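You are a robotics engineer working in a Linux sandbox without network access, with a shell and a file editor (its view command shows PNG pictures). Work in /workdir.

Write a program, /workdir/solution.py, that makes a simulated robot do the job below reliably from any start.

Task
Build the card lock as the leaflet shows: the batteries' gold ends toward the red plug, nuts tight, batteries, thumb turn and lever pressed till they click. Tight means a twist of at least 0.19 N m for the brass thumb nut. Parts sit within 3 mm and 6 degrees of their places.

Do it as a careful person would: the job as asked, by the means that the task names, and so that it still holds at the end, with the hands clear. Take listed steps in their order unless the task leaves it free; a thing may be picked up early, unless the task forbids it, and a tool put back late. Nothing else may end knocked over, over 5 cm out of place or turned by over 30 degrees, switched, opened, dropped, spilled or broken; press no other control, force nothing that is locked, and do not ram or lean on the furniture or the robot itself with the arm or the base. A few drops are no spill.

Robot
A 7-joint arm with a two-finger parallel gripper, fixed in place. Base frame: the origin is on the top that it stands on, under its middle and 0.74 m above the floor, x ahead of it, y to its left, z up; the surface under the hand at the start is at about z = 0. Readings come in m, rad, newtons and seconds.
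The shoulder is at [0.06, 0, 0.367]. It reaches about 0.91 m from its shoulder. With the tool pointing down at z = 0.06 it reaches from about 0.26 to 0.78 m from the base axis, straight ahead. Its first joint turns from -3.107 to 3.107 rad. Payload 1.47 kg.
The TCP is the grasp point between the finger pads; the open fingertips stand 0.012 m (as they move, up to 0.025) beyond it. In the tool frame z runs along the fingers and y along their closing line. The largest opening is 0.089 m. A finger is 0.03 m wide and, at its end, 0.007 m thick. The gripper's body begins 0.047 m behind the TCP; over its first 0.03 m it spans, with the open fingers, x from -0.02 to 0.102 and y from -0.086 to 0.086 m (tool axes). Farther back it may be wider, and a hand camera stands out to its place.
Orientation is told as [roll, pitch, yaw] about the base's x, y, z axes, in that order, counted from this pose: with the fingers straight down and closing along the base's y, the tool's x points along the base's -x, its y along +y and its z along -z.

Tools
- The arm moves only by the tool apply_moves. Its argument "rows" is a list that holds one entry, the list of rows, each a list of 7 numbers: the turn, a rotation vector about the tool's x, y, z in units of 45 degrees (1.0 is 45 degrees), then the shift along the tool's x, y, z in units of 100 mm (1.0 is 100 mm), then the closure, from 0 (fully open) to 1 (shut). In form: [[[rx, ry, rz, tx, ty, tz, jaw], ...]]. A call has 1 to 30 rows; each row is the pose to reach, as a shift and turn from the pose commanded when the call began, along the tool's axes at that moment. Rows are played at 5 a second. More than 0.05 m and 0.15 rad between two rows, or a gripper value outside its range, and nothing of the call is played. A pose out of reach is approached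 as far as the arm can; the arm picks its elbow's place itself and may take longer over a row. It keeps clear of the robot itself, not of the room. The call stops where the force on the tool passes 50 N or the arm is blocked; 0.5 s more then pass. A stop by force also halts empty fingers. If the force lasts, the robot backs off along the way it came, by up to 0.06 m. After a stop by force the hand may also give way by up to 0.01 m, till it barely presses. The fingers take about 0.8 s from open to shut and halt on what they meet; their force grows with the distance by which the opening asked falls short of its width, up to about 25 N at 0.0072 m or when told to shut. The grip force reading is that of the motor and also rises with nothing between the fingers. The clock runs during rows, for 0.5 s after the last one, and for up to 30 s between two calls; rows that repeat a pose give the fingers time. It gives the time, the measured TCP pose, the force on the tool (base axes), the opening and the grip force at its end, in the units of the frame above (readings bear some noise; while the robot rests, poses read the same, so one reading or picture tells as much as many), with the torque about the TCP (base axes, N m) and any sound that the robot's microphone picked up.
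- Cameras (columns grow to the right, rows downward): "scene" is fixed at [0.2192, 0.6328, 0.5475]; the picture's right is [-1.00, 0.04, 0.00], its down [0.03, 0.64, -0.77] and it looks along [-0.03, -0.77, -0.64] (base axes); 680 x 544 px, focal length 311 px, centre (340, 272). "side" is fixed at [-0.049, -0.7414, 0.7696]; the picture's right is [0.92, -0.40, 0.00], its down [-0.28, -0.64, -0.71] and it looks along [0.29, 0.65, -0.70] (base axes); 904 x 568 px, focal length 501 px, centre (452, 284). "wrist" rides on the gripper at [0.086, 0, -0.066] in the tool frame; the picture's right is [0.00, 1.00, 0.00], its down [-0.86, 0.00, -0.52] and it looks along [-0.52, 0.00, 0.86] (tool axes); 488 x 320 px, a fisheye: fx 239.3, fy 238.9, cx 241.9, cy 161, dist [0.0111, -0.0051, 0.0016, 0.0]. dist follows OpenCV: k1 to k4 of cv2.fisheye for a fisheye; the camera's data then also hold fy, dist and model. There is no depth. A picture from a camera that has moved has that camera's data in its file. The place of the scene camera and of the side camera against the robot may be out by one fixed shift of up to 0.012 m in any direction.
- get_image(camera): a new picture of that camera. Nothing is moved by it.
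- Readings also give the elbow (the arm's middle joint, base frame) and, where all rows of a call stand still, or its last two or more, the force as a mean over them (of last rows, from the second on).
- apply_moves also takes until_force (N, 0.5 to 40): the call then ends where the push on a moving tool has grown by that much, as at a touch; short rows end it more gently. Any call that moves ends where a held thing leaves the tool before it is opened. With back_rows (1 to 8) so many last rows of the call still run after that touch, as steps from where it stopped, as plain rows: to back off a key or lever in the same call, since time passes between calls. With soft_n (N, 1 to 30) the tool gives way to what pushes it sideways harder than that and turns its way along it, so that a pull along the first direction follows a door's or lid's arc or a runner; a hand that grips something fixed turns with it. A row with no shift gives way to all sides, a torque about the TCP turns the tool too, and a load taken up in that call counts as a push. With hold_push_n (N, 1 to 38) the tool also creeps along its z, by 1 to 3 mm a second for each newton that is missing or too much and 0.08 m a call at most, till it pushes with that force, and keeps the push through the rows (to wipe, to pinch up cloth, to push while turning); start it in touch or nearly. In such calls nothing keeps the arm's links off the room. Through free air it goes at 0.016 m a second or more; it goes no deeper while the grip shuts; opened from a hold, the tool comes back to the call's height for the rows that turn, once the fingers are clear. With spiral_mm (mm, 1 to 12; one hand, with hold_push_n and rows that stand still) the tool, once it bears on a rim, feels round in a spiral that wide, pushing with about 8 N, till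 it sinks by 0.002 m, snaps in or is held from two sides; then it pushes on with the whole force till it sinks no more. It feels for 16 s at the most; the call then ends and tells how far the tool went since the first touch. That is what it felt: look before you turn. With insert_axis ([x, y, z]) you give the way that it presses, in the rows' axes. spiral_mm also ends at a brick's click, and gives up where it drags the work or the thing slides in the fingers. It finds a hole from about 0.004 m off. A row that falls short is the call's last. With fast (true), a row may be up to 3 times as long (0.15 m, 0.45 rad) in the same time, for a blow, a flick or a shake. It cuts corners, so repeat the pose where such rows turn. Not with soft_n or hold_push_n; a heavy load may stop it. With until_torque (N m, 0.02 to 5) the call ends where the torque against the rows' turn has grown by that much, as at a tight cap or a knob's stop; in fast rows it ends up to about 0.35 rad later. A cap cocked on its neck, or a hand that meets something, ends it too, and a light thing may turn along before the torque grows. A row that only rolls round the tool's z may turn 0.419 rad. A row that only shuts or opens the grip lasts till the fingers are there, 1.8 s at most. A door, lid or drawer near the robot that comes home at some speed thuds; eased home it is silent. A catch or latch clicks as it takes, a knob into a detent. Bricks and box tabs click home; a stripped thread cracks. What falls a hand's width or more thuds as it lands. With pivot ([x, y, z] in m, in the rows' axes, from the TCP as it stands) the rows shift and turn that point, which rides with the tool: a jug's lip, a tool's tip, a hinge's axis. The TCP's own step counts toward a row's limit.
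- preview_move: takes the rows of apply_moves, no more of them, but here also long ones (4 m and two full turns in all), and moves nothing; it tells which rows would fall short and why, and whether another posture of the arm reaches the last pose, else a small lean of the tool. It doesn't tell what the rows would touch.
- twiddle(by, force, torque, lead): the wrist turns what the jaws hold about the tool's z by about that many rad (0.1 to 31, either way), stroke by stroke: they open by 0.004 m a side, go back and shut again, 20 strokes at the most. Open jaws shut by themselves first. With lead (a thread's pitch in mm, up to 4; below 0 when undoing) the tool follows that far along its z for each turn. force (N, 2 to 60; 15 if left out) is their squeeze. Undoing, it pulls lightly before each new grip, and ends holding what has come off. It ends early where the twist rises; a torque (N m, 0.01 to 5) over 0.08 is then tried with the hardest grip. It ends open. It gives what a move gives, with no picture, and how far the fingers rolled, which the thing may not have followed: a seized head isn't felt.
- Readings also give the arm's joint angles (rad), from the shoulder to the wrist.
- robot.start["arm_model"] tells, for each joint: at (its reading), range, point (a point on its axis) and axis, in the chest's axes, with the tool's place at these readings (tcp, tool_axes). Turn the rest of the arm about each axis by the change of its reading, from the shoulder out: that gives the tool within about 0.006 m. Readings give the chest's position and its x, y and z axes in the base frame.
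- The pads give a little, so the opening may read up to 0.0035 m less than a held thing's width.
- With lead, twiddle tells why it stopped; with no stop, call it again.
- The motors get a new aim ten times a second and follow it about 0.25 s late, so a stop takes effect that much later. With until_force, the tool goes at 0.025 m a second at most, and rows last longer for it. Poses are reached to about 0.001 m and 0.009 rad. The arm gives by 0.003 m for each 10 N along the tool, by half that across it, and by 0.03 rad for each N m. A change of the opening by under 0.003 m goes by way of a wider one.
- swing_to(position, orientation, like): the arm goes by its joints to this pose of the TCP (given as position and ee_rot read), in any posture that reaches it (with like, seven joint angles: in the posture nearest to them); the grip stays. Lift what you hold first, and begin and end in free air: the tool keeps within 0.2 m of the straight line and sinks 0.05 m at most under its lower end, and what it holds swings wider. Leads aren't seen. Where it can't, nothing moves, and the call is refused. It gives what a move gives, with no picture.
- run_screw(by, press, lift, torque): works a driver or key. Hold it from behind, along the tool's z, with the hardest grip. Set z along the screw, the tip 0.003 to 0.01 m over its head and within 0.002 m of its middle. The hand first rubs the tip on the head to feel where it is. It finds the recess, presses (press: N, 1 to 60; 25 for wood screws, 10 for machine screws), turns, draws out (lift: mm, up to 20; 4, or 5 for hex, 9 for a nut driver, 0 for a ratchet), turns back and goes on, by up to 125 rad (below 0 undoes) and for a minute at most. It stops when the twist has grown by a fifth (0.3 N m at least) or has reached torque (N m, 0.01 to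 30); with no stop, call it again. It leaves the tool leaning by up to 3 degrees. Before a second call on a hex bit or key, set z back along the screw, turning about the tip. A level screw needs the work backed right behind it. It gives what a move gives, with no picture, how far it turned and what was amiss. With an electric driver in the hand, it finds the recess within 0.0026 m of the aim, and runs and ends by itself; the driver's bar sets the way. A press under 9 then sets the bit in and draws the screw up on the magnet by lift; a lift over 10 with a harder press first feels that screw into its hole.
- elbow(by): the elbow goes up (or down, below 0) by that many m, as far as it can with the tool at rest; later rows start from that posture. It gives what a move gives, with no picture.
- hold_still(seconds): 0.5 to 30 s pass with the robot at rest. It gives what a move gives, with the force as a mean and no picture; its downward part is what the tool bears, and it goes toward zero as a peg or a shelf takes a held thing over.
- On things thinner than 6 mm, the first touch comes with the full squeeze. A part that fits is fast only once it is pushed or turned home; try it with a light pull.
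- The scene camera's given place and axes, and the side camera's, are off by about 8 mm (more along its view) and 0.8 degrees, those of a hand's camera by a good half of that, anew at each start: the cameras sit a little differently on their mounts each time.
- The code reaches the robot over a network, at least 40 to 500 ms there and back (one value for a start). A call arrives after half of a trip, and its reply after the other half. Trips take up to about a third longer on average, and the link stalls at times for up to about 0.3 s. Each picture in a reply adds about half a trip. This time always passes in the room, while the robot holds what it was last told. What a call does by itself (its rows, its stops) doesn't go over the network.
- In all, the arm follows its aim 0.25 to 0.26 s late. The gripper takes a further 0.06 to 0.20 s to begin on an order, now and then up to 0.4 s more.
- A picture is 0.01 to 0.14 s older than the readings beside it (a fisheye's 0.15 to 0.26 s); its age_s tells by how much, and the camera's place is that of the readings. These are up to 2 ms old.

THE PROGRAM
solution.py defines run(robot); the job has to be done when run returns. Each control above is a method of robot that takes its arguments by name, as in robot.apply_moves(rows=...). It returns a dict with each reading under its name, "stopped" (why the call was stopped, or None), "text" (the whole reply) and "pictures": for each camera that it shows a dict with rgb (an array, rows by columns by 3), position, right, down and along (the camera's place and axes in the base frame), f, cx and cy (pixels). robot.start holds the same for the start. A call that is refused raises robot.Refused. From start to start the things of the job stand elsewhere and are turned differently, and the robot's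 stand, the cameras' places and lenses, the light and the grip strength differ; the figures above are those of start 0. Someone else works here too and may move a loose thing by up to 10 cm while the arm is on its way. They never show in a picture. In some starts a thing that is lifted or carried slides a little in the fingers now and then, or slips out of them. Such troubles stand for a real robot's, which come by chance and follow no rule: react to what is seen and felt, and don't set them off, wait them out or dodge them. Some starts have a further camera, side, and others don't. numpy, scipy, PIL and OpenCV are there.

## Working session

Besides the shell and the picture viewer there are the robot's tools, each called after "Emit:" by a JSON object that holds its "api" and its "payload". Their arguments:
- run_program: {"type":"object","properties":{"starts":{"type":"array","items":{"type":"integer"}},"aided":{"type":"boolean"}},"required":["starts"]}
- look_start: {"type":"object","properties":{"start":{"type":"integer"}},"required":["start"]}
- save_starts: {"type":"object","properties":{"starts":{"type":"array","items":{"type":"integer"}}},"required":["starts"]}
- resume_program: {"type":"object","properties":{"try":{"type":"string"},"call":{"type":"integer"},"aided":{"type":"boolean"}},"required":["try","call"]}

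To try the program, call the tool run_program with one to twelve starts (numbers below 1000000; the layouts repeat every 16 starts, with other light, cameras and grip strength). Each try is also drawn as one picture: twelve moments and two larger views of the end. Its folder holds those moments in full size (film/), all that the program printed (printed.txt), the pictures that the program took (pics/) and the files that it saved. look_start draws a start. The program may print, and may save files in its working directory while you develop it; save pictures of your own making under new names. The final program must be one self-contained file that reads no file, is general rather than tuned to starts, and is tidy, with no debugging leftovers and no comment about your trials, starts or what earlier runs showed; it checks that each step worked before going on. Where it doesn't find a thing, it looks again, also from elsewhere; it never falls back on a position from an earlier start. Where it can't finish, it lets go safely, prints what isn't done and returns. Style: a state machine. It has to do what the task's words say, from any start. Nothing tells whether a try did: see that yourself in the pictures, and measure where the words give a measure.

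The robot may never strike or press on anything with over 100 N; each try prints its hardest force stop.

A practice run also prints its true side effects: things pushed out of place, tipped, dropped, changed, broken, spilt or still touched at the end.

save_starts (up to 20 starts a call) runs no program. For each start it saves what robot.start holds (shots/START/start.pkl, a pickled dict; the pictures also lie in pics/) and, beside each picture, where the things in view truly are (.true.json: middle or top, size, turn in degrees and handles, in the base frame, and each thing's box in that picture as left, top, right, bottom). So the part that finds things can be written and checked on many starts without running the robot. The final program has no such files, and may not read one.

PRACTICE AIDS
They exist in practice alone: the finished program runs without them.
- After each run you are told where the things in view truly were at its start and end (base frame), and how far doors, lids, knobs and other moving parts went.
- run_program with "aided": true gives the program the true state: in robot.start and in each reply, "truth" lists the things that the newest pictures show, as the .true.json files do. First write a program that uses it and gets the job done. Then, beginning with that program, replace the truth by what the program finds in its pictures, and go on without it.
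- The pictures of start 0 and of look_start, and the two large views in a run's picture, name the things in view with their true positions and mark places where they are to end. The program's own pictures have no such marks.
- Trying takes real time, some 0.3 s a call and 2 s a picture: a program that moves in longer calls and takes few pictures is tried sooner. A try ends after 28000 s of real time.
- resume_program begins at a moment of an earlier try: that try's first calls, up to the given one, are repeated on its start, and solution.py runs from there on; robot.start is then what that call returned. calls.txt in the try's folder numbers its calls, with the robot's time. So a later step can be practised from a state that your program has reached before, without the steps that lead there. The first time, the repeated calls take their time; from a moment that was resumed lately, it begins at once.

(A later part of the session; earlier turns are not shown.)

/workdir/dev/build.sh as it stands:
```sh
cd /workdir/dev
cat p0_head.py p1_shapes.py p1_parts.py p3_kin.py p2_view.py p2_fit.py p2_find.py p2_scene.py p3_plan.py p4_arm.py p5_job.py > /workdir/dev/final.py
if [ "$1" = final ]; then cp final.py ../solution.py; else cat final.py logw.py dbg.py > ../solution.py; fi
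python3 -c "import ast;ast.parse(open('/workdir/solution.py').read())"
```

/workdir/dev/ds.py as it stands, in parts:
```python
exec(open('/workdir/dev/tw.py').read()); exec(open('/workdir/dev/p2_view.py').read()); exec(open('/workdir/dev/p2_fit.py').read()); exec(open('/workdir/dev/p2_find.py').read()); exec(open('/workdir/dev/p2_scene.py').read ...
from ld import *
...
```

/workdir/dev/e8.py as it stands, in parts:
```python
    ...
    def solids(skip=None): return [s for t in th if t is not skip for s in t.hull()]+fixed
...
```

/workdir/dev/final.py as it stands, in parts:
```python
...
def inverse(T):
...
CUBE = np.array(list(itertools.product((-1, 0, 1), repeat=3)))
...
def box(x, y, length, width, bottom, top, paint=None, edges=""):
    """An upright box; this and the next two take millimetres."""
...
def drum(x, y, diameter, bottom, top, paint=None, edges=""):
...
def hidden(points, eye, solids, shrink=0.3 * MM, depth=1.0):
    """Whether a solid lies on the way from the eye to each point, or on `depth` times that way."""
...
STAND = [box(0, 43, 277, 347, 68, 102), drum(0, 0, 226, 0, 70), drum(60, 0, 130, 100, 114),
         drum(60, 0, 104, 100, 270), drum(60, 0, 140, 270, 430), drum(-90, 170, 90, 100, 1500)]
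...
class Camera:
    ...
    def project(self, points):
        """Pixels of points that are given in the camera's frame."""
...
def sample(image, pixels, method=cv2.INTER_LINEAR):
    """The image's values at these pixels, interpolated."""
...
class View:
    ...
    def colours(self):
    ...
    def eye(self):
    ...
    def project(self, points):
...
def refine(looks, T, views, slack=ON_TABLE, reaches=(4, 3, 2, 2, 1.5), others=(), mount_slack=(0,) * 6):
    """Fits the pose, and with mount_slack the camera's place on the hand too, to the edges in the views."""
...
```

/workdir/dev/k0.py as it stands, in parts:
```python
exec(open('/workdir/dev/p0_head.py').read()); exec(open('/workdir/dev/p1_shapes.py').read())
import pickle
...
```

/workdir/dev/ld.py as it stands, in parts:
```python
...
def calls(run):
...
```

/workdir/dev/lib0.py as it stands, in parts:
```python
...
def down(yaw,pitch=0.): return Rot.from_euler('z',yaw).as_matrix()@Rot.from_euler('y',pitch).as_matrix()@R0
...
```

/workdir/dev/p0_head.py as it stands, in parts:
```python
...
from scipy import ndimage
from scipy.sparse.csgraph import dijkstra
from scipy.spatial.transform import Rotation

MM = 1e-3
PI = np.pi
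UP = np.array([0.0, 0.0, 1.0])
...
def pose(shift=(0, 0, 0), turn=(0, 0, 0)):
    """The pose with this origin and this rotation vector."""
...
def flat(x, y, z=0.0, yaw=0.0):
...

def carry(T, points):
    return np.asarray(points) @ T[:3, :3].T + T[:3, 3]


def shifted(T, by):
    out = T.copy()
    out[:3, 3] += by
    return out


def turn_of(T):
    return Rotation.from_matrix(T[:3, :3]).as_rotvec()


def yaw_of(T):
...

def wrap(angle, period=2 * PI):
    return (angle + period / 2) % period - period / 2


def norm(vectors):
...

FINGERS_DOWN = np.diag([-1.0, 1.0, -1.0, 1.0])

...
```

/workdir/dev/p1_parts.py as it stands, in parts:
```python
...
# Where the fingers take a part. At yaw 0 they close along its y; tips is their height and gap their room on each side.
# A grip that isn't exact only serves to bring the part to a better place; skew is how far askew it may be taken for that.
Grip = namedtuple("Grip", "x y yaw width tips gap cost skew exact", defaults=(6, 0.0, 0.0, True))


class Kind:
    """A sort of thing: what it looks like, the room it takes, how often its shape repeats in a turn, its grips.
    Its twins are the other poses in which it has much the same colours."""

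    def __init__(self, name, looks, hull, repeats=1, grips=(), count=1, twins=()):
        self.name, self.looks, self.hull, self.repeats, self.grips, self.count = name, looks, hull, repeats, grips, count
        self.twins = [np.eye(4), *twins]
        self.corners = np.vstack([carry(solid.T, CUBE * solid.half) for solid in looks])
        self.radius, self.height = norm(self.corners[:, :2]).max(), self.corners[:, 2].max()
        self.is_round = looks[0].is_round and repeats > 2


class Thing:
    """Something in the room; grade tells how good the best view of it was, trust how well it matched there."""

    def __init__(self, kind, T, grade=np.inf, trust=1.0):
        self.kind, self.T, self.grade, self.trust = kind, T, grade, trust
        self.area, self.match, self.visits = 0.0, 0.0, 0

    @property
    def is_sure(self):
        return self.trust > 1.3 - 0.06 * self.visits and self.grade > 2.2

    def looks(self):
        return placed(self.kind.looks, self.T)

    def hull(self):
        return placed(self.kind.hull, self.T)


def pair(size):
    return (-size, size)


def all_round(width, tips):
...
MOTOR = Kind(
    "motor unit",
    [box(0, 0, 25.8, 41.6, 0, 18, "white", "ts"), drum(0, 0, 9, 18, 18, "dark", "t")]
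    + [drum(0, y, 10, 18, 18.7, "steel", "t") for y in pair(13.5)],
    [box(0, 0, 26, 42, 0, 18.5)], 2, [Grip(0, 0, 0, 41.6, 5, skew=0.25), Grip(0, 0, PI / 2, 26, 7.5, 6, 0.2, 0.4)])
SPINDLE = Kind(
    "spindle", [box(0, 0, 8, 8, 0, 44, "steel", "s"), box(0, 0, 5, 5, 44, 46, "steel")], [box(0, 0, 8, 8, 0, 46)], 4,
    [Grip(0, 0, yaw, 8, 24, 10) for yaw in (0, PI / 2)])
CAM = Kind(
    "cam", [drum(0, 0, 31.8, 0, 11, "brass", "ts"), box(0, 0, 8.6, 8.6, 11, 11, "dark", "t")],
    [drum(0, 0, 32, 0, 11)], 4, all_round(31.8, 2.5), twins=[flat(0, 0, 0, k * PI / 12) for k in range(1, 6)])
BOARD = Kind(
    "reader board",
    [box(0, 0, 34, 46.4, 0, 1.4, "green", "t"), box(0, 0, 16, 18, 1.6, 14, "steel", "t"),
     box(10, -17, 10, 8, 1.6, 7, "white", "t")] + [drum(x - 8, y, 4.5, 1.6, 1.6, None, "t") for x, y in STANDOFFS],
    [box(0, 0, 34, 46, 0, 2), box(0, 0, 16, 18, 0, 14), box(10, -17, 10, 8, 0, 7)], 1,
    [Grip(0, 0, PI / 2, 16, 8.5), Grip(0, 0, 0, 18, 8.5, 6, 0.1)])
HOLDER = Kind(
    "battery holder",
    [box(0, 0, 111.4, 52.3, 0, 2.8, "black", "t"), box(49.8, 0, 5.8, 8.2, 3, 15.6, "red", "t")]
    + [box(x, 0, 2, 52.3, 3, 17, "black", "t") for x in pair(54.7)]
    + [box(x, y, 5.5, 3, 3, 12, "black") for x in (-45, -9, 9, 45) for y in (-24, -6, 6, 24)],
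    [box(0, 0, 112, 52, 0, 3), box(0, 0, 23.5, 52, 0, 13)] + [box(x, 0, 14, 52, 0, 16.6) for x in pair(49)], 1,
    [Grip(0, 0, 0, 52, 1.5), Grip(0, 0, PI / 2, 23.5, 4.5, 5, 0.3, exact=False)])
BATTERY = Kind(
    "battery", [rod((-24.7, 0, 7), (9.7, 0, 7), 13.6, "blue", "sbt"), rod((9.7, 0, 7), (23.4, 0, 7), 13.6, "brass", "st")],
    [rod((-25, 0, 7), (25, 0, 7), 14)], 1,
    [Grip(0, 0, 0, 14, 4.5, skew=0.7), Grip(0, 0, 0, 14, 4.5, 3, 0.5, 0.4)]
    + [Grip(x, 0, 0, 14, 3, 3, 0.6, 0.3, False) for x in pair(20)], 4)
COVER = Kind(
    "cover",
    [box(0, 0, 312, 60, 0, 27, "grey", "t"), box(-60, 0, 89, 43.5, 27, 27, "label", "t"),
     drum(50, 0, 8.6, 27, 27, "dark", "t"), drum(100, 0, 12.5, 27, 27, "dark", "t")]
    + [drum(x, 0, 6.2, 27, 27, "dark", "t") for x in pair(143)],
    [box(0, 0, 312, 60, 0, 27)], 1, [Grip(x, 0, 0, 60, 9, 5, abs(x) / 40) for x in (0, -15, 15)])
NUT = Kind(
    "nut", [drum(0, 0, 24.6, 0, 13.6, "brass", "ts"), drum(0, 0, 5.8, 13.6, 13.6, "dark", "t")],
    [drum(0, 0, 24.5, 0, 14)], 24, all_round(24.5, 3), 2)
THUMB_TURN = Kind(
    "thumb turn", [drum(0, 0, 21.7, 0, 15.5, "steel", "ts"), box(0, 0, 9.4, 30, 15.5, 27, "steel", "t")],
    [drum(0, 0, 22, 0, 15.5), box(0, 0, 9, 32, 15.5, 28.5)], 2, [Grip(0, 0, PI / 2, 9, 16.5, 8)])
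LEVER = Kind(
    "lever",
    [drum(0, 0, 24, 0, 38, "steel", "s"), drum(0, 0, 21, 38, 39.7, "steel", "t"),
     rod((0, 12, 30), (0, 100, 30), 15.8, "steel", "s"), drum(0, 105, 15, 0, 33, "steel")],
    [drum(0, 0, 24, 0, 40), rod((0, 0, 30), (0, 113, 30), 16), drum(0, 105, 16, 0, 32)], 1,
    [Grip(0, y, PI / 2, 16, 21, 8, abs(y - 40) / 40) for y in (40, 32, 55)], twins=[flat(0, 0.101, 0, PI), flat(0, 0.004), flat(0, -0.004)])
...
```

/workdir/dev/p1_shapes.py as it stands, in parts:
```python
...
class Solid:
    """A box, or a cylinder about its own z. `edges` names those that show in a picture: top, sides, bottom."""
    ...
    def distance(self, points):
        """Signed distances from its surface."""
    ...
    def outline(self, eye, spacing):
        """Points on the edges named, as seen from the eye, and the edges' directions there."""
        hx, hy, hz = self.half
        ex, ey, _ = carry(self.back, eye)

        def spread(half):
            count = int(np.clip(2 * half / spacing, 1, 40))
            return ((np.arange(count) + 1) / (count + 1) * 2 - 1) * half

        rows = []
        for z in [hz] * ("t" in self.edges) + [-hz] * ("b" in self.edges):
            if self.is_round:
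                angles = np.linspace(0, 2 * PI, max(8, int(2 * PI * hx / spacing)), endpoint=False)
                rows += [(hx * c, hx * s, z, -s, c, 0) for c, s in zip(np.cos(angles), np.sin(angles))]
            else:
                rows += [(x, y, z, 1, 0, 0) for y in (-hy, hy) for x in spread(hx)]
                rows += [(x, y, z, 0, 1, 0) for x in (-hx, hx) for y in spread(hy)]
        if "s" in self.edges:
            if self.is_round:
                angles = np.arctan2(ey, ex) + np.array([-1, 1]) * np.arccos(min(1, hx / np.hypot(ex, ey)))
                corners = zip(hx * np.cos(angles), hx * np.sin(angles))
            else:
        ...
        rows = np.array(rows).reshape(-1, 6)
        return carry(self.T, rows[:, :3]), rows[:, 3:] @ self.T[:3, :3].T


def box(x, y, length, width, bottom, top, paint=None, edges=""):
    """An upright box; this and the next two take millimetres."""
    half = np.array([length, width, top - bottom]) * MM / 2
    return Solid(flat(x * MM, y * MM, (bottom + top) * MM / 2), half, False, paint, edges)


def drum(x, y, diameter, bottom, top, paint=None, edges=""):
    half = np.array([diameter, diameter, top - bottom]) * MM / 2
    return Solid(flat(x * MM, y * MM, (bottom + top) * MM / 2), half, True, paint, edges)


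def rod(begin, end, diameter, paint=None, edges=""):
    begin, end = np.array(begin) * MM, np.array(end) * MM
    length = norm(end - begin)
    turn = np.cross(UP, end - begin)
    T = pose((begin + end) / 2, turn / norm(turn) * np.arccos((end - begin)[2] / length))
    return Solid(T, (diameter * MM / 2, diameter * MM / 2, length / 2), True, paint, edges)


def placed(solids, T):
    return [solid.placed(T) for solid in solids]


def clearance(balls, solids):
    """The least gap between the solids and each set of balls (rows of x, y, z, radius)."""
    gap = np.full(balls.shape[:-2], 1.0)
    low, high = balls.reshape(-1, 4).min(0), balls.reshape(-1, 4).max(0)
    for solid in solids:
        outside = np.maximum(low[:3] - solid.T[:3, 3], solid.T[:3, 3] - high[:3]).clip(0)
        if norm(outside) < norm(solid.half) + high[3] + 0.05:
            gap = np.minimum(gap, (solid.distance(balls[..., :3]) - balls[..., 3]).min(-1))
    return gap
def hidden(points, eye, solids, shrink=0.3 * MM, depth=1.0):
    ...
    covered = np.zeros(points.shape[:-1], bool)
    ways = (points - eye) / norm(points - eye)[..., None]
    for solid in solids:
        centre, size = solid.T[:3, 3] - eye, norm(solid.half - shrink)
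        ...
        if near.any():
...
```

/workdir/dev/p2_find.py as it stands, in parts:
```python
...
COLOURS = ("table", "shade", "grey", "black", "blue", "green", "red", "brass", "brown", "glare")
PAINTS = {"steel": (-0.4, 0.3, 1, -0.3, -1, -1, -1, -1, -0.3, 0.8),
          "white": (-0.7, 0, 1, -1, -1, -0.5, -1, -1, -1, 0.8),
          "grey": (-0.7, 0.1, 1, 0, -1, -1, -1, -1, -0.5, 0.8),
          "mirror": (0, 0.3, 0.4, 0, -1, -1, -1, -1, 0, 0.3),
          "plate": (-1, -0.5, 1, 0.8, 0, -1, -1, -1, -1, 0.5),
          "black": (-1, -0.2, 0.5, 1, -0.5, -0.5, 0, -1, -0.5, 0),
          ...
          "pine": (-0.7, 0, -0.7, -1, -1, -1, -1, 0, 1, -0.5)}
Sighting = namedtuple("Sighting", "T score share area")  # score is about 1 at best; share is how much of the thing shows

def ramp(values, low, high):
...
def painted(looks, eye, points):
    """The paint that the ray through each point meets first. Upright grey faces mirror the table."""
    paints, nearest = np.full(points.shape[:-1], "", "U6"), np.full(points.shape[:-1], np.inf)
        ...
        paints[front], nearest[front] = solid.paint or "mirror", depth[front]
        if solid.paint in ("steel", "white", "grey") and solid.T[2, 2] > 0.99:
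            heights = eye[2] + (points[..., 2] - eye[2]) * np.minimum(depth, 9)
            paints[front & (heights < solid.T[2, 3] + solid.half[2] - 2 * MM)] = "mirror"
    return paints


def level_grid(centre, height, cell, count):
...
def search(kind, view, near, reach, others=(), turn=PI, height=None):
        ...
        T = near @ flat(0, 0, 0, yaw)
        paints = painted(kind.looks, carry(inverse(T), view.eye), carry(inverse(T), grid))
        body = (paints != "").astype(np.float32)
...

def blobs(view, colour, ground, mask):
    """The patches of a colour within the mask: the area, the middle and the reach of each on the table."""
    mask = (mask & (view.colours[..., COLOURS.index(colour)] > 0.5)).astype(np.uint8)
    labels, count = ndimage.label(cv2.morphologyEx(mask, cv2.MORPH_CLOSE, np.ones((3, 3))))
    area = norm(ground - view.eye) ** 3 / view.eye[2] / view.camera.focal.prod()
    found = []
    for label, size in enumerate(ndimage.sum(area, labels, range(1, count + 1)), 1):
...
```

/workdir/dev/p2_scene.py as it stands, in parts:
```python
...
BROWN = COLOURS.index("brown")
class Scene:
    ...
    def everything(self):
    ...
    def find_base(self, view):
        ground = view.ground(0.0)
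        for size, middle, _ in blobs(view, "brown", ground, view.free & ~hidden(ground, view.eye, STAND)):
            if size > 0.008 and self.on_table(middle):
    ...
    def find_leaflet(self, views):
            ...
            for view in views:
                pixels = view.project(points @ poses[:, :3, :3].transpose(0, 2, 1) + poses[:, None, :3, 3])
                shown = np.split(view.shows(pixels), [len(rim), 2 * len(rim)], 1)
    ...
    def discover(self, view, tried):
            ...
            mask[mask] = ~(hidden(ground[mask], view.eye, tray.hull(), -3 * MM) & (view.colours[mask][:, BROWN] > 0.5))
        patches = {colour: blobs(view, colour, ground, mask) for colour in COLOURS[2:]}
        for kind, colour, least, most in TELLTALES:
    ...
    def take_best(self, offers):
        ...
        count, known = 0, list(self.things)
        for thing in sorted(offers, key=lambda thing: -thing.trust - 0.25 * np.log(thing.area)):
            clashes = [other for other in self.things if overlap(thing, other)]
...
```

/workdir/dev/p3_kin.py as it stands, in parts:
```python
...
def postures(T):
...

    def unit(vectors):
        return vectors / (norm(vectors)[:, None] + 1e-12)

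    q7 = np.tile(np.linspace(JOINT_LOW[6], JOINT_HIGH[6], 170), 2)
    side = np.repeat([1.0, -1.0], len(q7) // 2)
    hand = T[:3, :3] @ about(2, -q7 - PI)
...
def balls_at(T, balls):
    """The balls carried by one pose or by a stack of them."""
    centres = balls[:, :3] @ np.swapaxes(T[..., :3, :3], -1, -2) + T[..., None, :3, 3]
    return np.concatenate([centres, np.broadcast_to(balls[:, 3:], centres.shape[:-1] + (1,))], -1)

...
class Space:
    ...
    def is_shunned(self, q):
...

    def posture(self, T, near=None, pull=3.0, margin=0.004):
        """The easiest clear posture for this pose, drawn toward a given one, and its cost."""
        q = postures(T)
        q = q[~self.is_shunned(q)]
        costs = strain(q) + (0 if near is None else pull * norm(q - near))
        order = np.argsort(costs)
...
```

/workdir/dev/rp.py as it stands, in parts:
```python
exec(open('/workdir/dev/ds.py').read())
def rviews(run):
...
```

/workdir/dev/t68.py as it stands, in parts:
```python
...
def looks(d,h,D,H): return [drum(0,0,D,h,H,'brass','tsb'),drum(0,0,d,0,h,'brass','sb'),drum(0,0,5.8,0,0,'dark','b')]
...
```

```bash
cd /workdir; cp -r dev dev_ctx6 2>/dev/null; mkdir -p old && mv dev_ctx6 old/
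python3 - <<'E'
import re
def sub(f,a,b,n=1):
    s=open(f).read(); assert s.count(a)>=1,(f,a); open(f,'w').write(s.replace(a,b) if n==0 else s.replace(a,b,n))
f='dev/p0_head.py'
sub(f,"from scipy.sparse.csgraph import dijkstra\n","from scipy.sparse.csgraph import dijkstra\nfrom scipy.spatial import ConvexHull\n")
sub(f,'''def carry(T, points):
    return np.asarray(points) @ T[:3, :3].T + T[:3, 3]
''','''def carry(T, points):
    """The points as moved by a pose, or by each of a stack of poses."""
    return np.asarray(points) @ np.swapaxes(T[..., :3, :3], -1, -2) + (T[:3, 3] if T.ndim == 2 else T[..., None, :3, 3])


def turned_about(point, turn):
    return pose(point, turn) @ pose(-np.array(point))


def turn_between(a, b):
    """The shortest turn from one direction to another."""
    axis = np.cross(a, b) + (1e-12, 0, 0)
    return axis / norm(axis) * np.arctan2(norm(axis), np.dot(a, b))
''')
sub(f,'''def wrap(angle''','''def tilt_of(T):
    return np.arccos(np.clip(T[..., 2, 2], -1, 1))


def wrap(angle''')
sub(f,'''FINGERS_DOWN = np''','''def unit(vectors):
    return vectors / (norm(vectors)[..., None] + 1e-12)


FINGERS_DOWN = np''')
f='dev/p3_kin.py'
sub(f,'''    def unit(vectors):
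        return vectors / (norm(vectors)[:, None] + 1e-12)

''','')
sub(f,"    centres = balls[:, :3] @ np.swapaxes(T[..., :3, :3], -1, -2) + T[..., None, :3, 3]\n","    centres = carry(T, balls[:, :3])\n")
sub(f,'''    def posture(self, T, near=None, pull=3.0, margin=0.004):
        """The easiest clear posture for this pose, drawn toward a given one, and its cost."""
''','''    def posture(self, T, near=None, pull=3.0, margin=0.004, unlike=()):
        """The easiest clear posture for this pose, drawn toward a given one and unlike some others, and its cost."""
''')
sub(f,'''        q = q[~self.is_shunned(q)]
        costs''','''        q = q[~self.is_shunned(q) & (abs(q[:, None] - np.reshape(unlike, (-1, 7))).max(-1) > 0.5).all(1)]
        costs''')
f='dev/p2_scene.py'
sub(f,"points @ poses[:, :3, :3].transpose(0, 2, 1) + poses[:, None, :3, 3]","carry(poses, points)")
sub(f,"np.log(thing.area)","np.log(thing.area + 1e-9)")
f='dev/p1_shapes.py'
sub(f,'''        return carry(self.T, rows[:, :3]), rows[:, 3:] @ self.T[:3, :3].T

''','''        return carry(self.T, rows[:, :3]), rows[:, 3:] @ self.T[:3, :3].T

    def surface(self, spacing):
        """A grid on its faces: rows of a point, the normal there and the area that the point stands for."""
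        counts = np.clip(2 * self.half / spacing, 1 + 3 * self.is_round, 40).astype(int) + 1
        grid = np.array(list(itertools.product(*[np.linspace(-1, 1, count) for count in counts])))
        rows = []
        for axis, side in itertools.product(range(3), (-1, 1)):
            points = grid[grid[:, axis] == side]
            normals = np.tile(side * np.eye(3)[axis], (len(points), 1))
            if self.is_round:
                points[:, :2] = unit(points[:, :2]) * abs(points[:, :2]).max(1, keepdims=True)
                normals[:, :2] = points[:, :2] * (axis < 2)
            area = np.delete(self.half, axis).prod() * (PI if self.is_round else 4) / len(points)
            rows.append(np.c_[carry(self.T, points * self.half), normals @ self.T[:3, :3].T, np.full(len(points), area)])
        return np.vstack(rows)


Skin = namedtuple("Skin", "points normals areas paints")


def skin_of(solids, spacing):
    """The outer surface of these solids."""
    rows, paints = [], []
    for k, solid in enumerate(solids):
        own = solid.surface(spacing)
        for j, other in enumerate(solids):
            own = own[other.distance(own[:, :3] + 0.1 * MM * own[:, 3:6]) > 0.15 * MM * (j > k)]
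        rows.append(own)
        paints += [solid.paint or "mirror"] * len(own)
    rows = np.vstack(rows)
    return Skin(rows[:, :3], rows[:, 3:6], rows[:, 6], np.array(paints))

''')
sub(f,'''    length = norm(end - begin)
    turn = np.cross(UP, end - begin)
    T = pose((begin + end) / 2, turn / norm(turn) * np.arccos((end - begin)[2] / length))
    return Solid(T, (diameter * MM / 2, diameter * MM / 2, length / 2), True, paint, edges)
''','''    T = pose((begin + end) / 2, turn_between(UP, end - begin))
    return Solid(T, (diameter * MM / 2, diameter * MM / 2, norm(end - begin) / 2), True, paint, edges)
''')
sub(f,"    ways = (points - eye) / norm(points - eye)[..., None]\n","    ways = unit(points - eye)\n")
f='dev/p1_parts.py'
sub(f,'''# A grip that isn't exact only serves to bring the part to a better place; skew is how far askew it may be taken for that.
Grip = namedtuple("Grip", "x y yaw width tips gap cost skew exact", defaults=(6, 0.0, 0.0, True))
''','''Grip = namedtuple("Grip", "x y yaw width tips gap cost", defaults=(6, 0.0))
''')
sub(f,'''    Its twins are the other poses in which it has much the same colours."""

    def __init__(self, name, looks, hull, repeats=1, grips=(), count=1, twins=()):
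''','''    Its twins are the other poses in which it has much the same colours; in as many rolls about its x it is the same."""

    def __init__(self, name, looks, hull, repeats=1, grips=(), count=1, twins=(), rolls=1):
''')
sub(f,'''        self.is_round = looks[0].is_round and repeats > 2
''','''        self.is_round = looks[0].is_round and repeats > 2
        self.rolls = [turned_about(hull[0].T[:3, 3], (2 * PI * k / rolls, 0, 0)) for k in range(rolls)]

    @cached_property
    def shell(self):
        return skin_of(self.hull, self.radius / 25 + 0.5 * MM)

    @cached_property
    def middle(self):
        return np.average(self.shell.points, 0, self.shell.areas)

    @cached_property
    def rests(self):
        """The poses in which it can lie on the table, with its middle over the origin."""
        planes = ConvexHull(self.shell.points).equations
        heights = -planes @ [*self.middle, 1]
        feet = self.middle + planes[:, :3] * heights[:, None]
        steady = (feet @ planes[:, :3].T + planes[:, 3]).max(1) < 1e-7
        faces = {tuple(down.round(2) + 0): (down, height) for down, height in zip(planes[steady, :3], heights[steady])}
        return np.array([pose(height * UP, turn_between(down, -UP)) @ pose(-self.middle) for down, height in faces.values()])

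    def righted(self, T):
        """The most upright of the poses that are the same as this one."""
        return min((T @ roll for roll in self.rolls), key=tilt_of)
''')
sub(f,"[Grip(0, 0, 0, 41.6, 5, skew=0.25), Grip(0, 0, PI / 2, 26, 7.5, 6, 0.2, 0.4)]","[Grip(0, 0, 0, 41.6, 5), Grip(0, 0, PI / 2, 26, 7.5, 6, 0.2)]")
sub(f,"[Grip(0, 0, yaw, 8, 24, 10) for yaw in (0, PI / 2)])","[Grip(0, 0, yaw, 8, 24, 10) for yaw in (0, PI / 2)], rolls=2)")
sub(f,"twins=[flat(0, 0, 0, k * PI / 12) for k in range(1, 6)])","twins=[flat(0, 0, 0, k * PI / 12) for k in range(1, 6)], rolls=2)")
sub(f,"[Grip(0, 0, 0, 52, 1.5), Grip(0, 0, PI / 2, 23.5, 4.5, 5, 0.3, exact=False)])","[Grip(0, 0, 0, 52, 1.5)])")
sub(f,'''    [Grip(0, 0, 0, 14, 4.5, skew=0.7), Grip(0, 0, 0, 14, 4.5, 3, 0.5, 0.4)]
    + [Grip(x, 0, 0, 14, 3, 3, 0.6, 0.3, False) for x in pair(20)], 4)''','''    [Grip(0, 0, 0, 14, 4.5), Grip(0, 0, 0, 14, 4.5, 3, 0.5)], 4, rolls=72)''')
E
grep -h "LIES" runs/026_*/log.txt; cat dev/t68.py; cat dev/tw.py | head -30; cat dev/t67.py; cat dev/logw.py
```

```text
    LIES battery holder tcp [-474.  -92.   84.] at [-476.  -92.    9.] tilt 0 [0.0, 0.017]
    LIES motor unit tcp [264.  87. 134.] at [321. 101.   9.] tilt 0 [0.0, 0.018]
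    LIES motor unit tcp [322. 102.  55.] at [323.  99.   9.] tilt 0 [0.0, 0.018]
    LIES nut tcp [-427.   92.   88.] at [-477.  102.    7.] tilt 180 [0.0, 0.014]
    LIES nut tcp [143.  -2. 132.] at [-14. 156.   7.] tilt 180 [0.0, 0.014]
    LIES cam tcp [297. 227.  87.] at [298. 227.   6.] tilt 0 [0.0, 0.011]
    LIES reader board tcp [-175.  -37.  174.] at [-315.   14.    7.] tilt 0 [0.0, 0.014]
    LIES motor unit tcp [266. 140.  90.] at [282. 128.   9.] tilt 0 [0.0, 0.018]
    LIES cover tcp [ 50. 110.  51.] at [ 53. 124.  14.] tilt 0 [0.0, 0.027]
exec(open('/workdir/dev/rp.py').read())
from scipy.optimize import minimize
cam,V,st=rviews('026_start67')
vs=[v for v in V if v.tag[1]=='nut' and v.tag[0] in('close','approach') and v.index>900]
T0=flat(0.432,-0.186,0.014)@pose(turn=(PI,0,0))
def looks(d,h,D,H): return [drum(0,0,D,h,H,'brass','tsb'),drum(0,0,d,0,h,'brass','sb'),drum(0,0,5.8,0,0,'dark','b')]
best=[]
for d in (11,12,13):
  for h in (3,4,5,6):
    for D in (23.8,24.6):
      f=refine(looks(d,h,D,14),T0,vs,(.002,.002,0,0,0,0),(3,2,1.5)); best.append((round(f.match,2),d,h,D))
print(len(vs),sorted(best)[-5:]); _,d,h,D=max(best)
f=refine(looks(d,h,D,14),T0,vs,(.002,.002,0,0,0,0),(3,2,1.5))
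ims=[overlay(v,[(looks(d,h,D,14),f.T)],6,300) for v in vs[:4]]
cam,V,st=rviews('026_start68')
v=[v for v in V if v.tag[0]=='calibrate'][4]; L=[T for n,T,g,t in st['things'] if n=='lever']; print([(n,T[:2,3].round(3),g,t) for n,T,g,t in st['things'] if n=='lever'])
L=min(L,key=lambda T:norm(T[:2,3]-(.229,.067)))
ims+=[overlay(v,[(LEVER.looks,L)],1,300) for v in V if v.tag[0] in('calibrate','survey','find_lock') and v.shows(v.project(L[:3,3]))][:4]
save('a',grid(ims,4))
for f in ('p0_head','p1_shapes','p1_parts','p3_kin','p3_plan'): exec(open(f'/workdir/dev/{f}.py').read())
import pickle,time
np.set_printoptions(precision=2,suppress=True,linewidth=200)
NAMES={'square spindle':SPINDLE,'brass cam':CAM,'motor unit':MOTOR,'reader board':BOARD,'battery holder':HOLDER,'lock cover':COVER,'blue battery':BATTERY,'brass thumb nut':NUT,'thumb turn':THUMB_TURN,'lever handle':LEVER,'leaflet':LEAFLET}
OFF={LEVER:flat(0,-0.0505),LEAFLET:flat(0,-0.0965)}
U=pickle.load(open('/workdir/dev/layouts.pkl','rb'))
def layout(i):
    B=U[i][-1][1]; th=[Thing(NAMES[n],B@T@OFF.get(NAMES[n],np.eye(4))) for n,T in U[i][:-1]]
    if not any(t.kind is LEAFLET for t in th): th.append(Thing(LEAFLET,B@flat(0.02,0.2)))
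    th+=[Thing(BASE,B),Thing(BLOCK,B@flat(0.26,-0.04))]
    return B,th
exec(open('/workdir/dev/sn.py').read())
def last(run,name): return max(int(f.split('/')[-1].split('_')[0]) for f in glob.glob(f'/workdir/runs/{run}/snap/*_{name}.pkl'))
for run in ('026_start66','026_start68'):
    job=snap(run,last(run,'choose'),'choose'); thing=job.scene.of_kind(job.step.kind)[0]
    print(run,vec(thing.T),len(job.shunned),[(t.kind.name,(t.T[:2,3]*1e3).round()) for t in job.scene.things if norm((t.T-thing.T)[:2,3])<0.15])
    solids=job.scene.obstacles(thing); rows=[]; t0=time.time()
    for g in rough_grasps(job.step.kind,job.rng):
        T=job.part_at(thing).T@g.hold; balls=hand_balls(g.opening)
        stack=np.array([backed_off(T,d*BACK_OFF) for d in (0,.15,.4,.7,1)])
        own=clearance(balls_at(stack,balls),STAND).min(); fi=clearance(balls_at(stack,balls[:-len(BODY_BALLS)]),solids).min(); bo=clearance(balls_at(stack,BODY_BALLS),solids+[TABLE_TOP]).min()
        if min(own,fi,bo)>-0.004:
            q=postures(T); gap=Space(balls,[],[]).gaps(q)[0].max() if len(q) else -1
            rows.append((min(own-.004,fi-.0005,bo-.006,gap-.004),own,fi,bo,gap,len(q)/1e3,g.cost/1e3,*T[:3,2]/1e3,*T[:2,0]/1e3,g.width))
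    rows=np.array(sorted(rows)[::-1])*1e3; print(len(rows),time.time()-t0); print(rows[:5])
job=snap('026_start69',479,'bring'); print(vec(job.held),vec(inverse(job.grasp.hold)),len(job.shunned))
for seat in seats_of(job.step,job.scene.base.T):
    for hold in (inverse(job.held),job.grasp.hold):
        T=seat@hold; b=hand_balls(job.grasp.width+.006); print(clearance(balls_at(T,b[:-13]),job.scene.obstacles()),way_in(T,shifted(T,UP*.023),.058,job.scene.obstacles(),job.shunned,job.arm.q),way_in(T,shifted(T,UP*.023),.058,job.scene.obstacles(),job.shunned,None))


import pickle as _pickle, time as _time
np.set_printoptions(precision=2,suppress=True,linewidth=200)
class Logged:
    """dev only: records every call"""
    def __init__(s,robot):
        s._r=robot; s.start=robot.start; s.Refused=robot.Refused; s.tag=''; s.n=0
        s.f=open('calls.pkl','wb'); _pickle.dump(('start',{},dict(robot.start),'',0),s.f); s.truth=robot.start.get('truth')
    def __getattr__(s,name):
        fn=getattr(s._r,name)
        def call(**kw):
            t=_time.time()
            try: r=fn(**kw)
            except s._r.Refused as e:
                _pickle.dump((name,kw,str(e),s.tag,_time.time()-t),s.f); s.f.flush(); raise
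            s.n+=1
            if r.get('truth') is not None and r.get('pictures'): s.truth=r['truth']
            _pickle.dump((name,kw,dict(r),s.tag,_time.time()-t),s.f); s.f.flush()
            return r
        return call
```

```bash
cd /workdir; python3 - <<'E'
def sub(f,a,b,n=1):
    s=open(f).read(); assert s.count(a)>=1,(f,a); open(f,'w').write(s.replace(a,b) if n==0 else s.replace(a,b,n))
f='dev/p1_parts.py'
sub(f,'''    "nut", [drum(0, 0, 24.6, 0, 13.6, "brass", "ts"), drum(0, 0, 5.8, 13.6, 13.6, "dark", "t")],
    [drum(0, 0, 24.5, 0, 14)], 24''','''    "nut",
    [drum(0, 0, 24.5, 4, 13.7, "brass", "ts"), drum(0, 0, 12.4, 0, 4, "brass")]
    + [drum(0, 0, 5.8, z, z, "dark", "t") for z in (0, 13.7)],
    [drum(0, 0, 24.5, 4, 14), drum(0, 0, 12.5, 0, 4)], 24''')
sub(f,'''    [box(0, 0, 25.8, 41.6, 0, 18, "white", "ts"), drum(0, 0, 9, 18, 18, "dark", "t")]
''','''    [box(0, 0, 25.8, 41.6, 0, 18, "white", "ts")] + [drum(0, 0, 9, z, z, "dark", "t") for z in (0, 18)]
''')
sub(f,'''"cam", [drum(0, 0, 31.8, 0, 11, "brass", "ts"), box(0, 0, 8.6, 8.6, 11, 11, "dark", "t")],''','''"cam", [drum(0, 0, 31.8, 0, 11, "brass", "ts")] + [box(0, 0, 8.6, 8.6, z, z, "dark", "t") for z in (0, 11)],''')
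f='dev/p2_find.py'
sub(f,'''    """The paint that the ray through each point meets first. Upright grey faces mirror the table."""''','''    """The paint that the ray through each point meets first, and how far along. Upright grey faces mirror the table."""''')
sub(f,'''        if solid.paint in ("steel", "white", "grey") and''','''        if solid.paint in SHINY and''')
sub(f,'''= "mirror"
    return paints
''','''= "mirror"
    return paints, nearest
''')
sub(f,"        paints = painted(kind.looks,","        paints, _ = painted(kind.looks,")
sub(f,'''Sighting = namedtuple''','''SHINY = ("steel", "white", "grey")
Sighting = namedtuple''')
E
cat > dev/p2_stray.py <<'E'


# ---------------------------------------------------------------- finding a part that has fallen, however it lies

LEVEL, FREE = np.array([1, 1, 0, 0, 0, 1]), np.ones(6)  # the ways in which a pose may vary
Guess = namedtuple("Guess", "T votes score match")  # score is the votes' share of what they could be


def change_in(view, earlier):
    """How plainly each pixel differs from a view taken earlier from the same place (0 to 1)."""
    pixels = earlier.project(view.ground(0.06))
    old, kernel = sample(earlier.tones, pixels), np.ones((3, 3))
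    new = view.tones - np.median((view.tones - old)[view.free], 0)
    beyond = np.maximum(new - cv2.dilate(old, kernel), cv2.erode(old, kernel) - new).clip(0)
    return ramp(norm(beyond * [1.5, 1.2, 1]), 0.04, 0.14)


class Evidence:
    """A view as it bears on a lost part: how much better each of its paints explains a pixel than what is known does."""

    def __init__(self, kind, view, scene, earlier=None):
        self.view, self.paints = view, sorted({solid.paint or "mirror" for solid in kind.looks} | {"mirror"})
        ground, eye = view.ground(0.0), view.eye
        self.depth = np.where(hidden(ground, eye, STAND, -3 * MM) | ~view.free, 0, norm(ground - eye))
        known, near_known, on_lock = np.zeros((3,) + self.depth.shape)
        for thing in sorted(scene.everything(), key=lambda thing: thing.T[2, 3]):
            inside = hidden(ground, eye, thing.hull(), -3 * MM)
            paints, along = painted(thing.looks(), eye, ground[inside])
            self.depth[inside] = np.minimum(self.depth[inside], along * norm(ground[inside] - eye))
            for paint in PAINTS:
                known[inside] = np.where(paints == paint, view.colours[inside] @ PAINTS[paint], known[inside])
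            near_known[inside] = 1
            on_lock[inside] = thing is scene.base or thing in scene.fitted
        self.votes = view.colours @ np.float32([PAINTS[paint] for paint in self.paints]).T - known.clip(0, 1)[..., None]
        self.news = (self.votes[..., [paint not in ("dark", "mirror") for paint in self.paints]].max(-1) > 0.55) > near_known
        if earlier:
            change = change_in(view, earlier) * on_lock
            self.votes += ((1.4 * change - 0.5) * on_lock)[..., None]
            self.news |= change > 0.5
        self.votes = cv2.GaussianBlur(self.votes, (0, 0), 0.7)

    def clues(self):
        """The patches that nothing known explains: the area and the middle of each."""
        eye = self.view.eye
        spots = eye + unit(self.view.ground(0.0) - eye) * (self.depth[..., None] - 0.008)
        mask = self.news & (self.depth > 0) & (self.depth < min(0.6, 2.2 * eye[2]))
        return blobs(self.view, spots, cv2.morphologyEx(mask.astype(np.uint8), cv2.MORPH_OPEN, np.ones((2, 2))))


class Locator:
    """Fits the full pose of a part near a point: first by the votes of the colours, then by its edges."""

    def __init__(self, kind, point, evidence, solids, rng):
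        self.kind, self.point, self.evidence, self.solids, self.rng = kind, point, evidence, solids, rng
        skin = skin_of(kind.looks, kind.radius / 20)
        picks = rng.choice(len(skin.areas), 360, False, skin.areas / skin.areas.sum())
        self.points, self.paints = skin.points[picks], skin.paints[picks]
        self.normals = skin.normals[picks]
        self.ways = unit(CUBE[CUBE.any(1)][:, None] + 0.4 * CUBE[::2]).reshape(-1, 3)
        self.shown = np.array([(self.normals @ way).clip(0) * ~hidden(self.points, 2 * way, kind.looks, 0.2 * MM)
                               for way in self.ways]) * skin.areas.sum() / len(picks)
        grid = level_grid(point, 0.0, 2 * MM, 60)
        self.floor = (1 - painted(solids, point + UP, grid)[1].clip(0, 1)).astype(np.float32) * (1 + point[2])

    def floor_at(self, points):
        """The height of what is known to be there."""
        return sample(self.floor, (points[..., :2] - self.point[:2]) / (2 * MM) + 60, cv2.INTER_NEAREST)

    def votes(self, poses):
        """For a stack of poses: the votes for each, and the most that they could be."""
        points, total, most = carry(poses, self.points), 0, 1e-9
        mirrors = np.isin(self.paints, SHINY) & (poses[:, 2, :3] @ self.normals.T < 0.6)
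        layers = np.where(mirrors, self.evidence[0].paints.index("mirror"), np.searchsorted(self.evidence[0].paints, self.paints))
        for evidence in self.evidence:
            view = evidence.view
            ways = np.einsum("nij,ni->nj", poses[:, :3, :3], view.eye - points.mean(1))
            column, row = np.moveaxis(view.project(points).round().clip(0, view.camera.size - 1).astype(int), -1, 0)
            areas = self.shown[(ways @ self.ways.T).argmax(1)] * (norm(points - view.eye) < evidence.depth[row, column] + 0.004)
            total += (areas * evidence.votes[row, column, layers]).sum(1)
            most += (areas * np.where(mirrors, 0.4, 1)).sum(1)
        sunk = ((self.floor_at(points) - points[..., 2] - MM).clip(0, 0.01) / 0.01).mean(1)
        return total - 3 * sunk * self.shown.sum(1).mean() * len(self.evidence), most

    def climb(self, poses, ways, keep):
        """The best few of these poses once each has wandered uphill in the votes."""
        sizes, counts = np.geomspace(1, 0.07, 16), np.geomspace(len(poses), keep, 16).round().astype(int)
        for size, count in zip(sizes, counts):
            steps = self.rng.normal(size=(len(poses), 16, 6)) * ways * size * np.repeat([0.004 + 0.2 * self.kind.radius, 0.4], 3)
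            steps[:, 0], steps[:, 1::3, 3:] = 0, 0
            trials = np.tile(np.eye(4), steps.shape[:2] + (1, 1))
            trials[..., :3, :3] = Rotation.from_rotvec(steps[..., 3:].reshape(-1, 3)).as_matrix().reshape(-1, 16, 3, 3) @ poses[:, None, :3, :3]
            trials[..., :3, 3] = carry(poses, [self.kind.middle]) + steps[..., :3] - trials[..., :3, :3] @ self.kind.middle
            votes = self.votes(trials.reshape(-1, 4, 4))[0].reshape(-1, 16)
            poses = trials[np.arange(len(trials)), votes.argmax(1)][np.argsort(-votes.max(1))[:count]]
        return poses

    def judge(self, T, ways):
        """The pose fitted to the edges, with what speaks for it."""
        frame = pose(carry(T, self.kind.middle))
        looks = [Solid(inverse(frame) @ T @ solid.T, solid.half, solid.is_round, solid.paint, "tsb" if solid.half[2] > MM else "t")
                 for solid in self.kind.looks]
        slack = ways * np.repeat([0.003, 0.15], 3)
        fit = refine(looks, frame, [evidence.view for evidence in self.evidence], slack, (4, 3, 2, 1.5), self.solids)
        T = fit.T @ inverse(frame) @ T
        votes, most = self.votes(T[None])
        return Guess(self.kind.righted(T), votes[0], votes[0] / most[0], fit.match)

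    def best(self, seats):
        """The likeliest pose: lying flat in one of its rests, on one of these seats, or any other way."""
        kind, steady = self.kind, [self.judge(seat, FREE * 0.3) for seat in seats]
        rests = {}
        for rest in kind.rests:
            x, y, z = kind.righted(rest)[2, :3]
            around = wrap(np.arctan2(y, x) + 0.01, 2 * PI / kind.repeats) * np.hypot(x, y) * (not kind.is_round)
            rests[round(5 * z), round(3 * around)] = rest
        for rest, height in itertools.product(rests.values(), {0.0, round(float(self.floor_at(self.point)), 3)}):
            seeds = np.array([flat(*self.point[:2], height, yaw) @ rest for yaw in np.arange(8) * PI / 4])
            steady.append(self.judge(self.climb(seeds, LEVEL, 1)[0], LEVEL))
        seeds = [pose(self.point, turn) @ pose(-kind.middle) for turn in Rotation.random(30, self.rng).as_rotvec()]
        loose = [self.judge(T, FREE) for T in self.climb(np.array(seeds + [guess.T for guess in steady]), FREE, 6)]
        top = max(1e-6, *(guess.votes for guess in steady + loose))
        self.all = steady, loose
        return max(steady + loose, key=lambda guess: guess.votes / top + 1.5 * guess.match + 0.12 * any(guess is g for g in steady))
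E
python3 - <<'E'
def sub(f,a,b,n=1):
    s=open(f).read(); assert s.count(a)>=1,(f,a); open(f,'w').write(s.replace(a,b) if n==0 else s.replace(a,b,n))
f='/workdir/dev/p2_find.py'
sub(f,'''def blobs(view, colour, ground, mask):
    """The patches of a colour within the mask: the area, the middle and the reach of each on the table."""
    mask = (mask & (view.colours[..., COLOURS.index(colour)] > 0.5)).astype(np.uint8)
    labels, count = ndimage.label(cv2.morphologyEx(mask, cv2.MORPH_CLOSE, np.ones((3, 3))))
    area = norm(ground - view.eye) ** 3 / view.eye[2] / view.camera.focal.prod()
''','''def blobs(view, ground, mask):
    """The patches of the mask: the area, the middle and the reach of each on the ground."""
    labels, count = ndimage.label(cv2.morphologyEx(mask.astype(np.uint8), cv2.MORPH_CLOSE, np.ones((3, 3))))
    area = norm(ground - view.eye) ** 3 / abs(view.eye[2] - ground[..., 2]) / view.camera.focal.prod()
''')
f='/workdir/dev/p2_scene.py'
sub(f,'''        for size, middle, _ in blobs(view, "brown", ground, view.free & ~hidden(ground, view.eye, STAND)):''','''        for size, middle, _ in blobs(view, ground, (view.colours[..., BROWN] > 0.5) & view.free & ~hidden(ground, view.eye, STAND)):''')
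sub(f,'''{colour: blobs(view, colour, ground, mask) for colour in COLOURS[2:]}''','''{colour: blobs(view, ground, mask & (view.colours[..., k] > 0.5)) for k, colour in enumerate(COLOURS) if k > 1}''')
sub('/workdir/dev/build.sh','p2_scene.py','p2_scene.py p2_stray.py')
sub('/workdir/dev/sn.py','p2_scene ','p2_scene p2_stray ')
sub('/workdir/dev/ds.py',"exec(open('/workdir/dev/p2_scene.py').read())","exec(open('/workdir/dev/p2_scene.py').read()); exec(open('/workdir/dev/p2_stray.py').read())")
E
cat > dev/t70.py <<'E'
exec(open('/workdir/dev/sn.py').read())
for k in (MOTOR,SPINDLE,CAM,BOARD,HOLDER,BATTERY,COVER,NUT,THUMB_TURN,LEVER):
    t0=time.time(); R=k.rests; print(k.name,len(k.shell.points),(k.middle*1e3).round(1),len(R),sorted({int(np.degrees(tilt_of(k.righted(r)))) for r in R}),round(time.time()-t0,2))
import os
for run in sorted(os.listdir('/workdir/runs')):
    if run[:3] in('026','020'):
        C=calls(run); n=0; prev=None
        for c in C[1:]:
            if c[0]!='state' and isinstance(c[2],dict): n+=1
            if c[0]=='get_image' and c[3][0] in('after','close') and c[3]!=prev: print(run,n,c[3])
            if c[0]=='get_image': prev=c[3]
E
cd dev; python3 t70.py
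```

```text
motor unit 2266 [-0.  -0.   9.2] 6 [0, 90, 180] 0.01
spindle 2256 [ 0.  0. 23.] 6 [0, 90] 0.0
cam 1794 [-0.   0.   5.5] 90 [0, 89, 90] 0.01
reader board 1800 [ 0.4 -0.7  3.3] 4 [0, 126, 135, 180] 0.0
battery holder 2188 [-0.  -0.   5.6] 6 [0, 90, 180] 0.01
battery 1520 [0. 0. 7.] 38 [0, 1, 2, 89] 0.02
cover 1138 [ 0.   0.  13.5] 6 [0, 90, 180] 0.0
nut 1858 [-0.   0.   8.2] 82 [0, 89, 90, 180] 0.01
thumb turn 2882 [-0.  -0.  14.3] 32 [0, 72, 89, 90, 98, 116, 180] 0.01
lever 744 [ 0.  45.4 23.5] 5 [0, 90, 178] 0.0
026_start66 302 ('after', 'battery holder', 10)
026_start66 315 ('close', 'battery holder', 10)
026_start67 238 ('after', 'motor unit', 14)
026_start67 250 ('close', 'motor unit', 14)
026_start67 283 ('after', 'motor unit', 14)
026_start67 296 ('close', 'motor unit', 14)
026_start67 812 ('after', 'nut', 4)
026_start67 825 ('close', 'nut', 4)
026_start67 905 ('after', 'nut', 3)
026_start67 918 ('close', 'nut', 3)
026_start69 148 ('after', 'cam', 12)
026_start69 160 ('close', 'cam', 12)
026_start75 170 ('after', 'reader board', 11)
026_start75 182 ('close', 'reader board', 11)
026_start76 80 ('after', 'motor unit', 14)
026_start76 92 ('close', 'motor unit', 14)
026_start76 488 ('after', 'cover', 5)
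026_start76 500 ('close', 'cover', 5)
```

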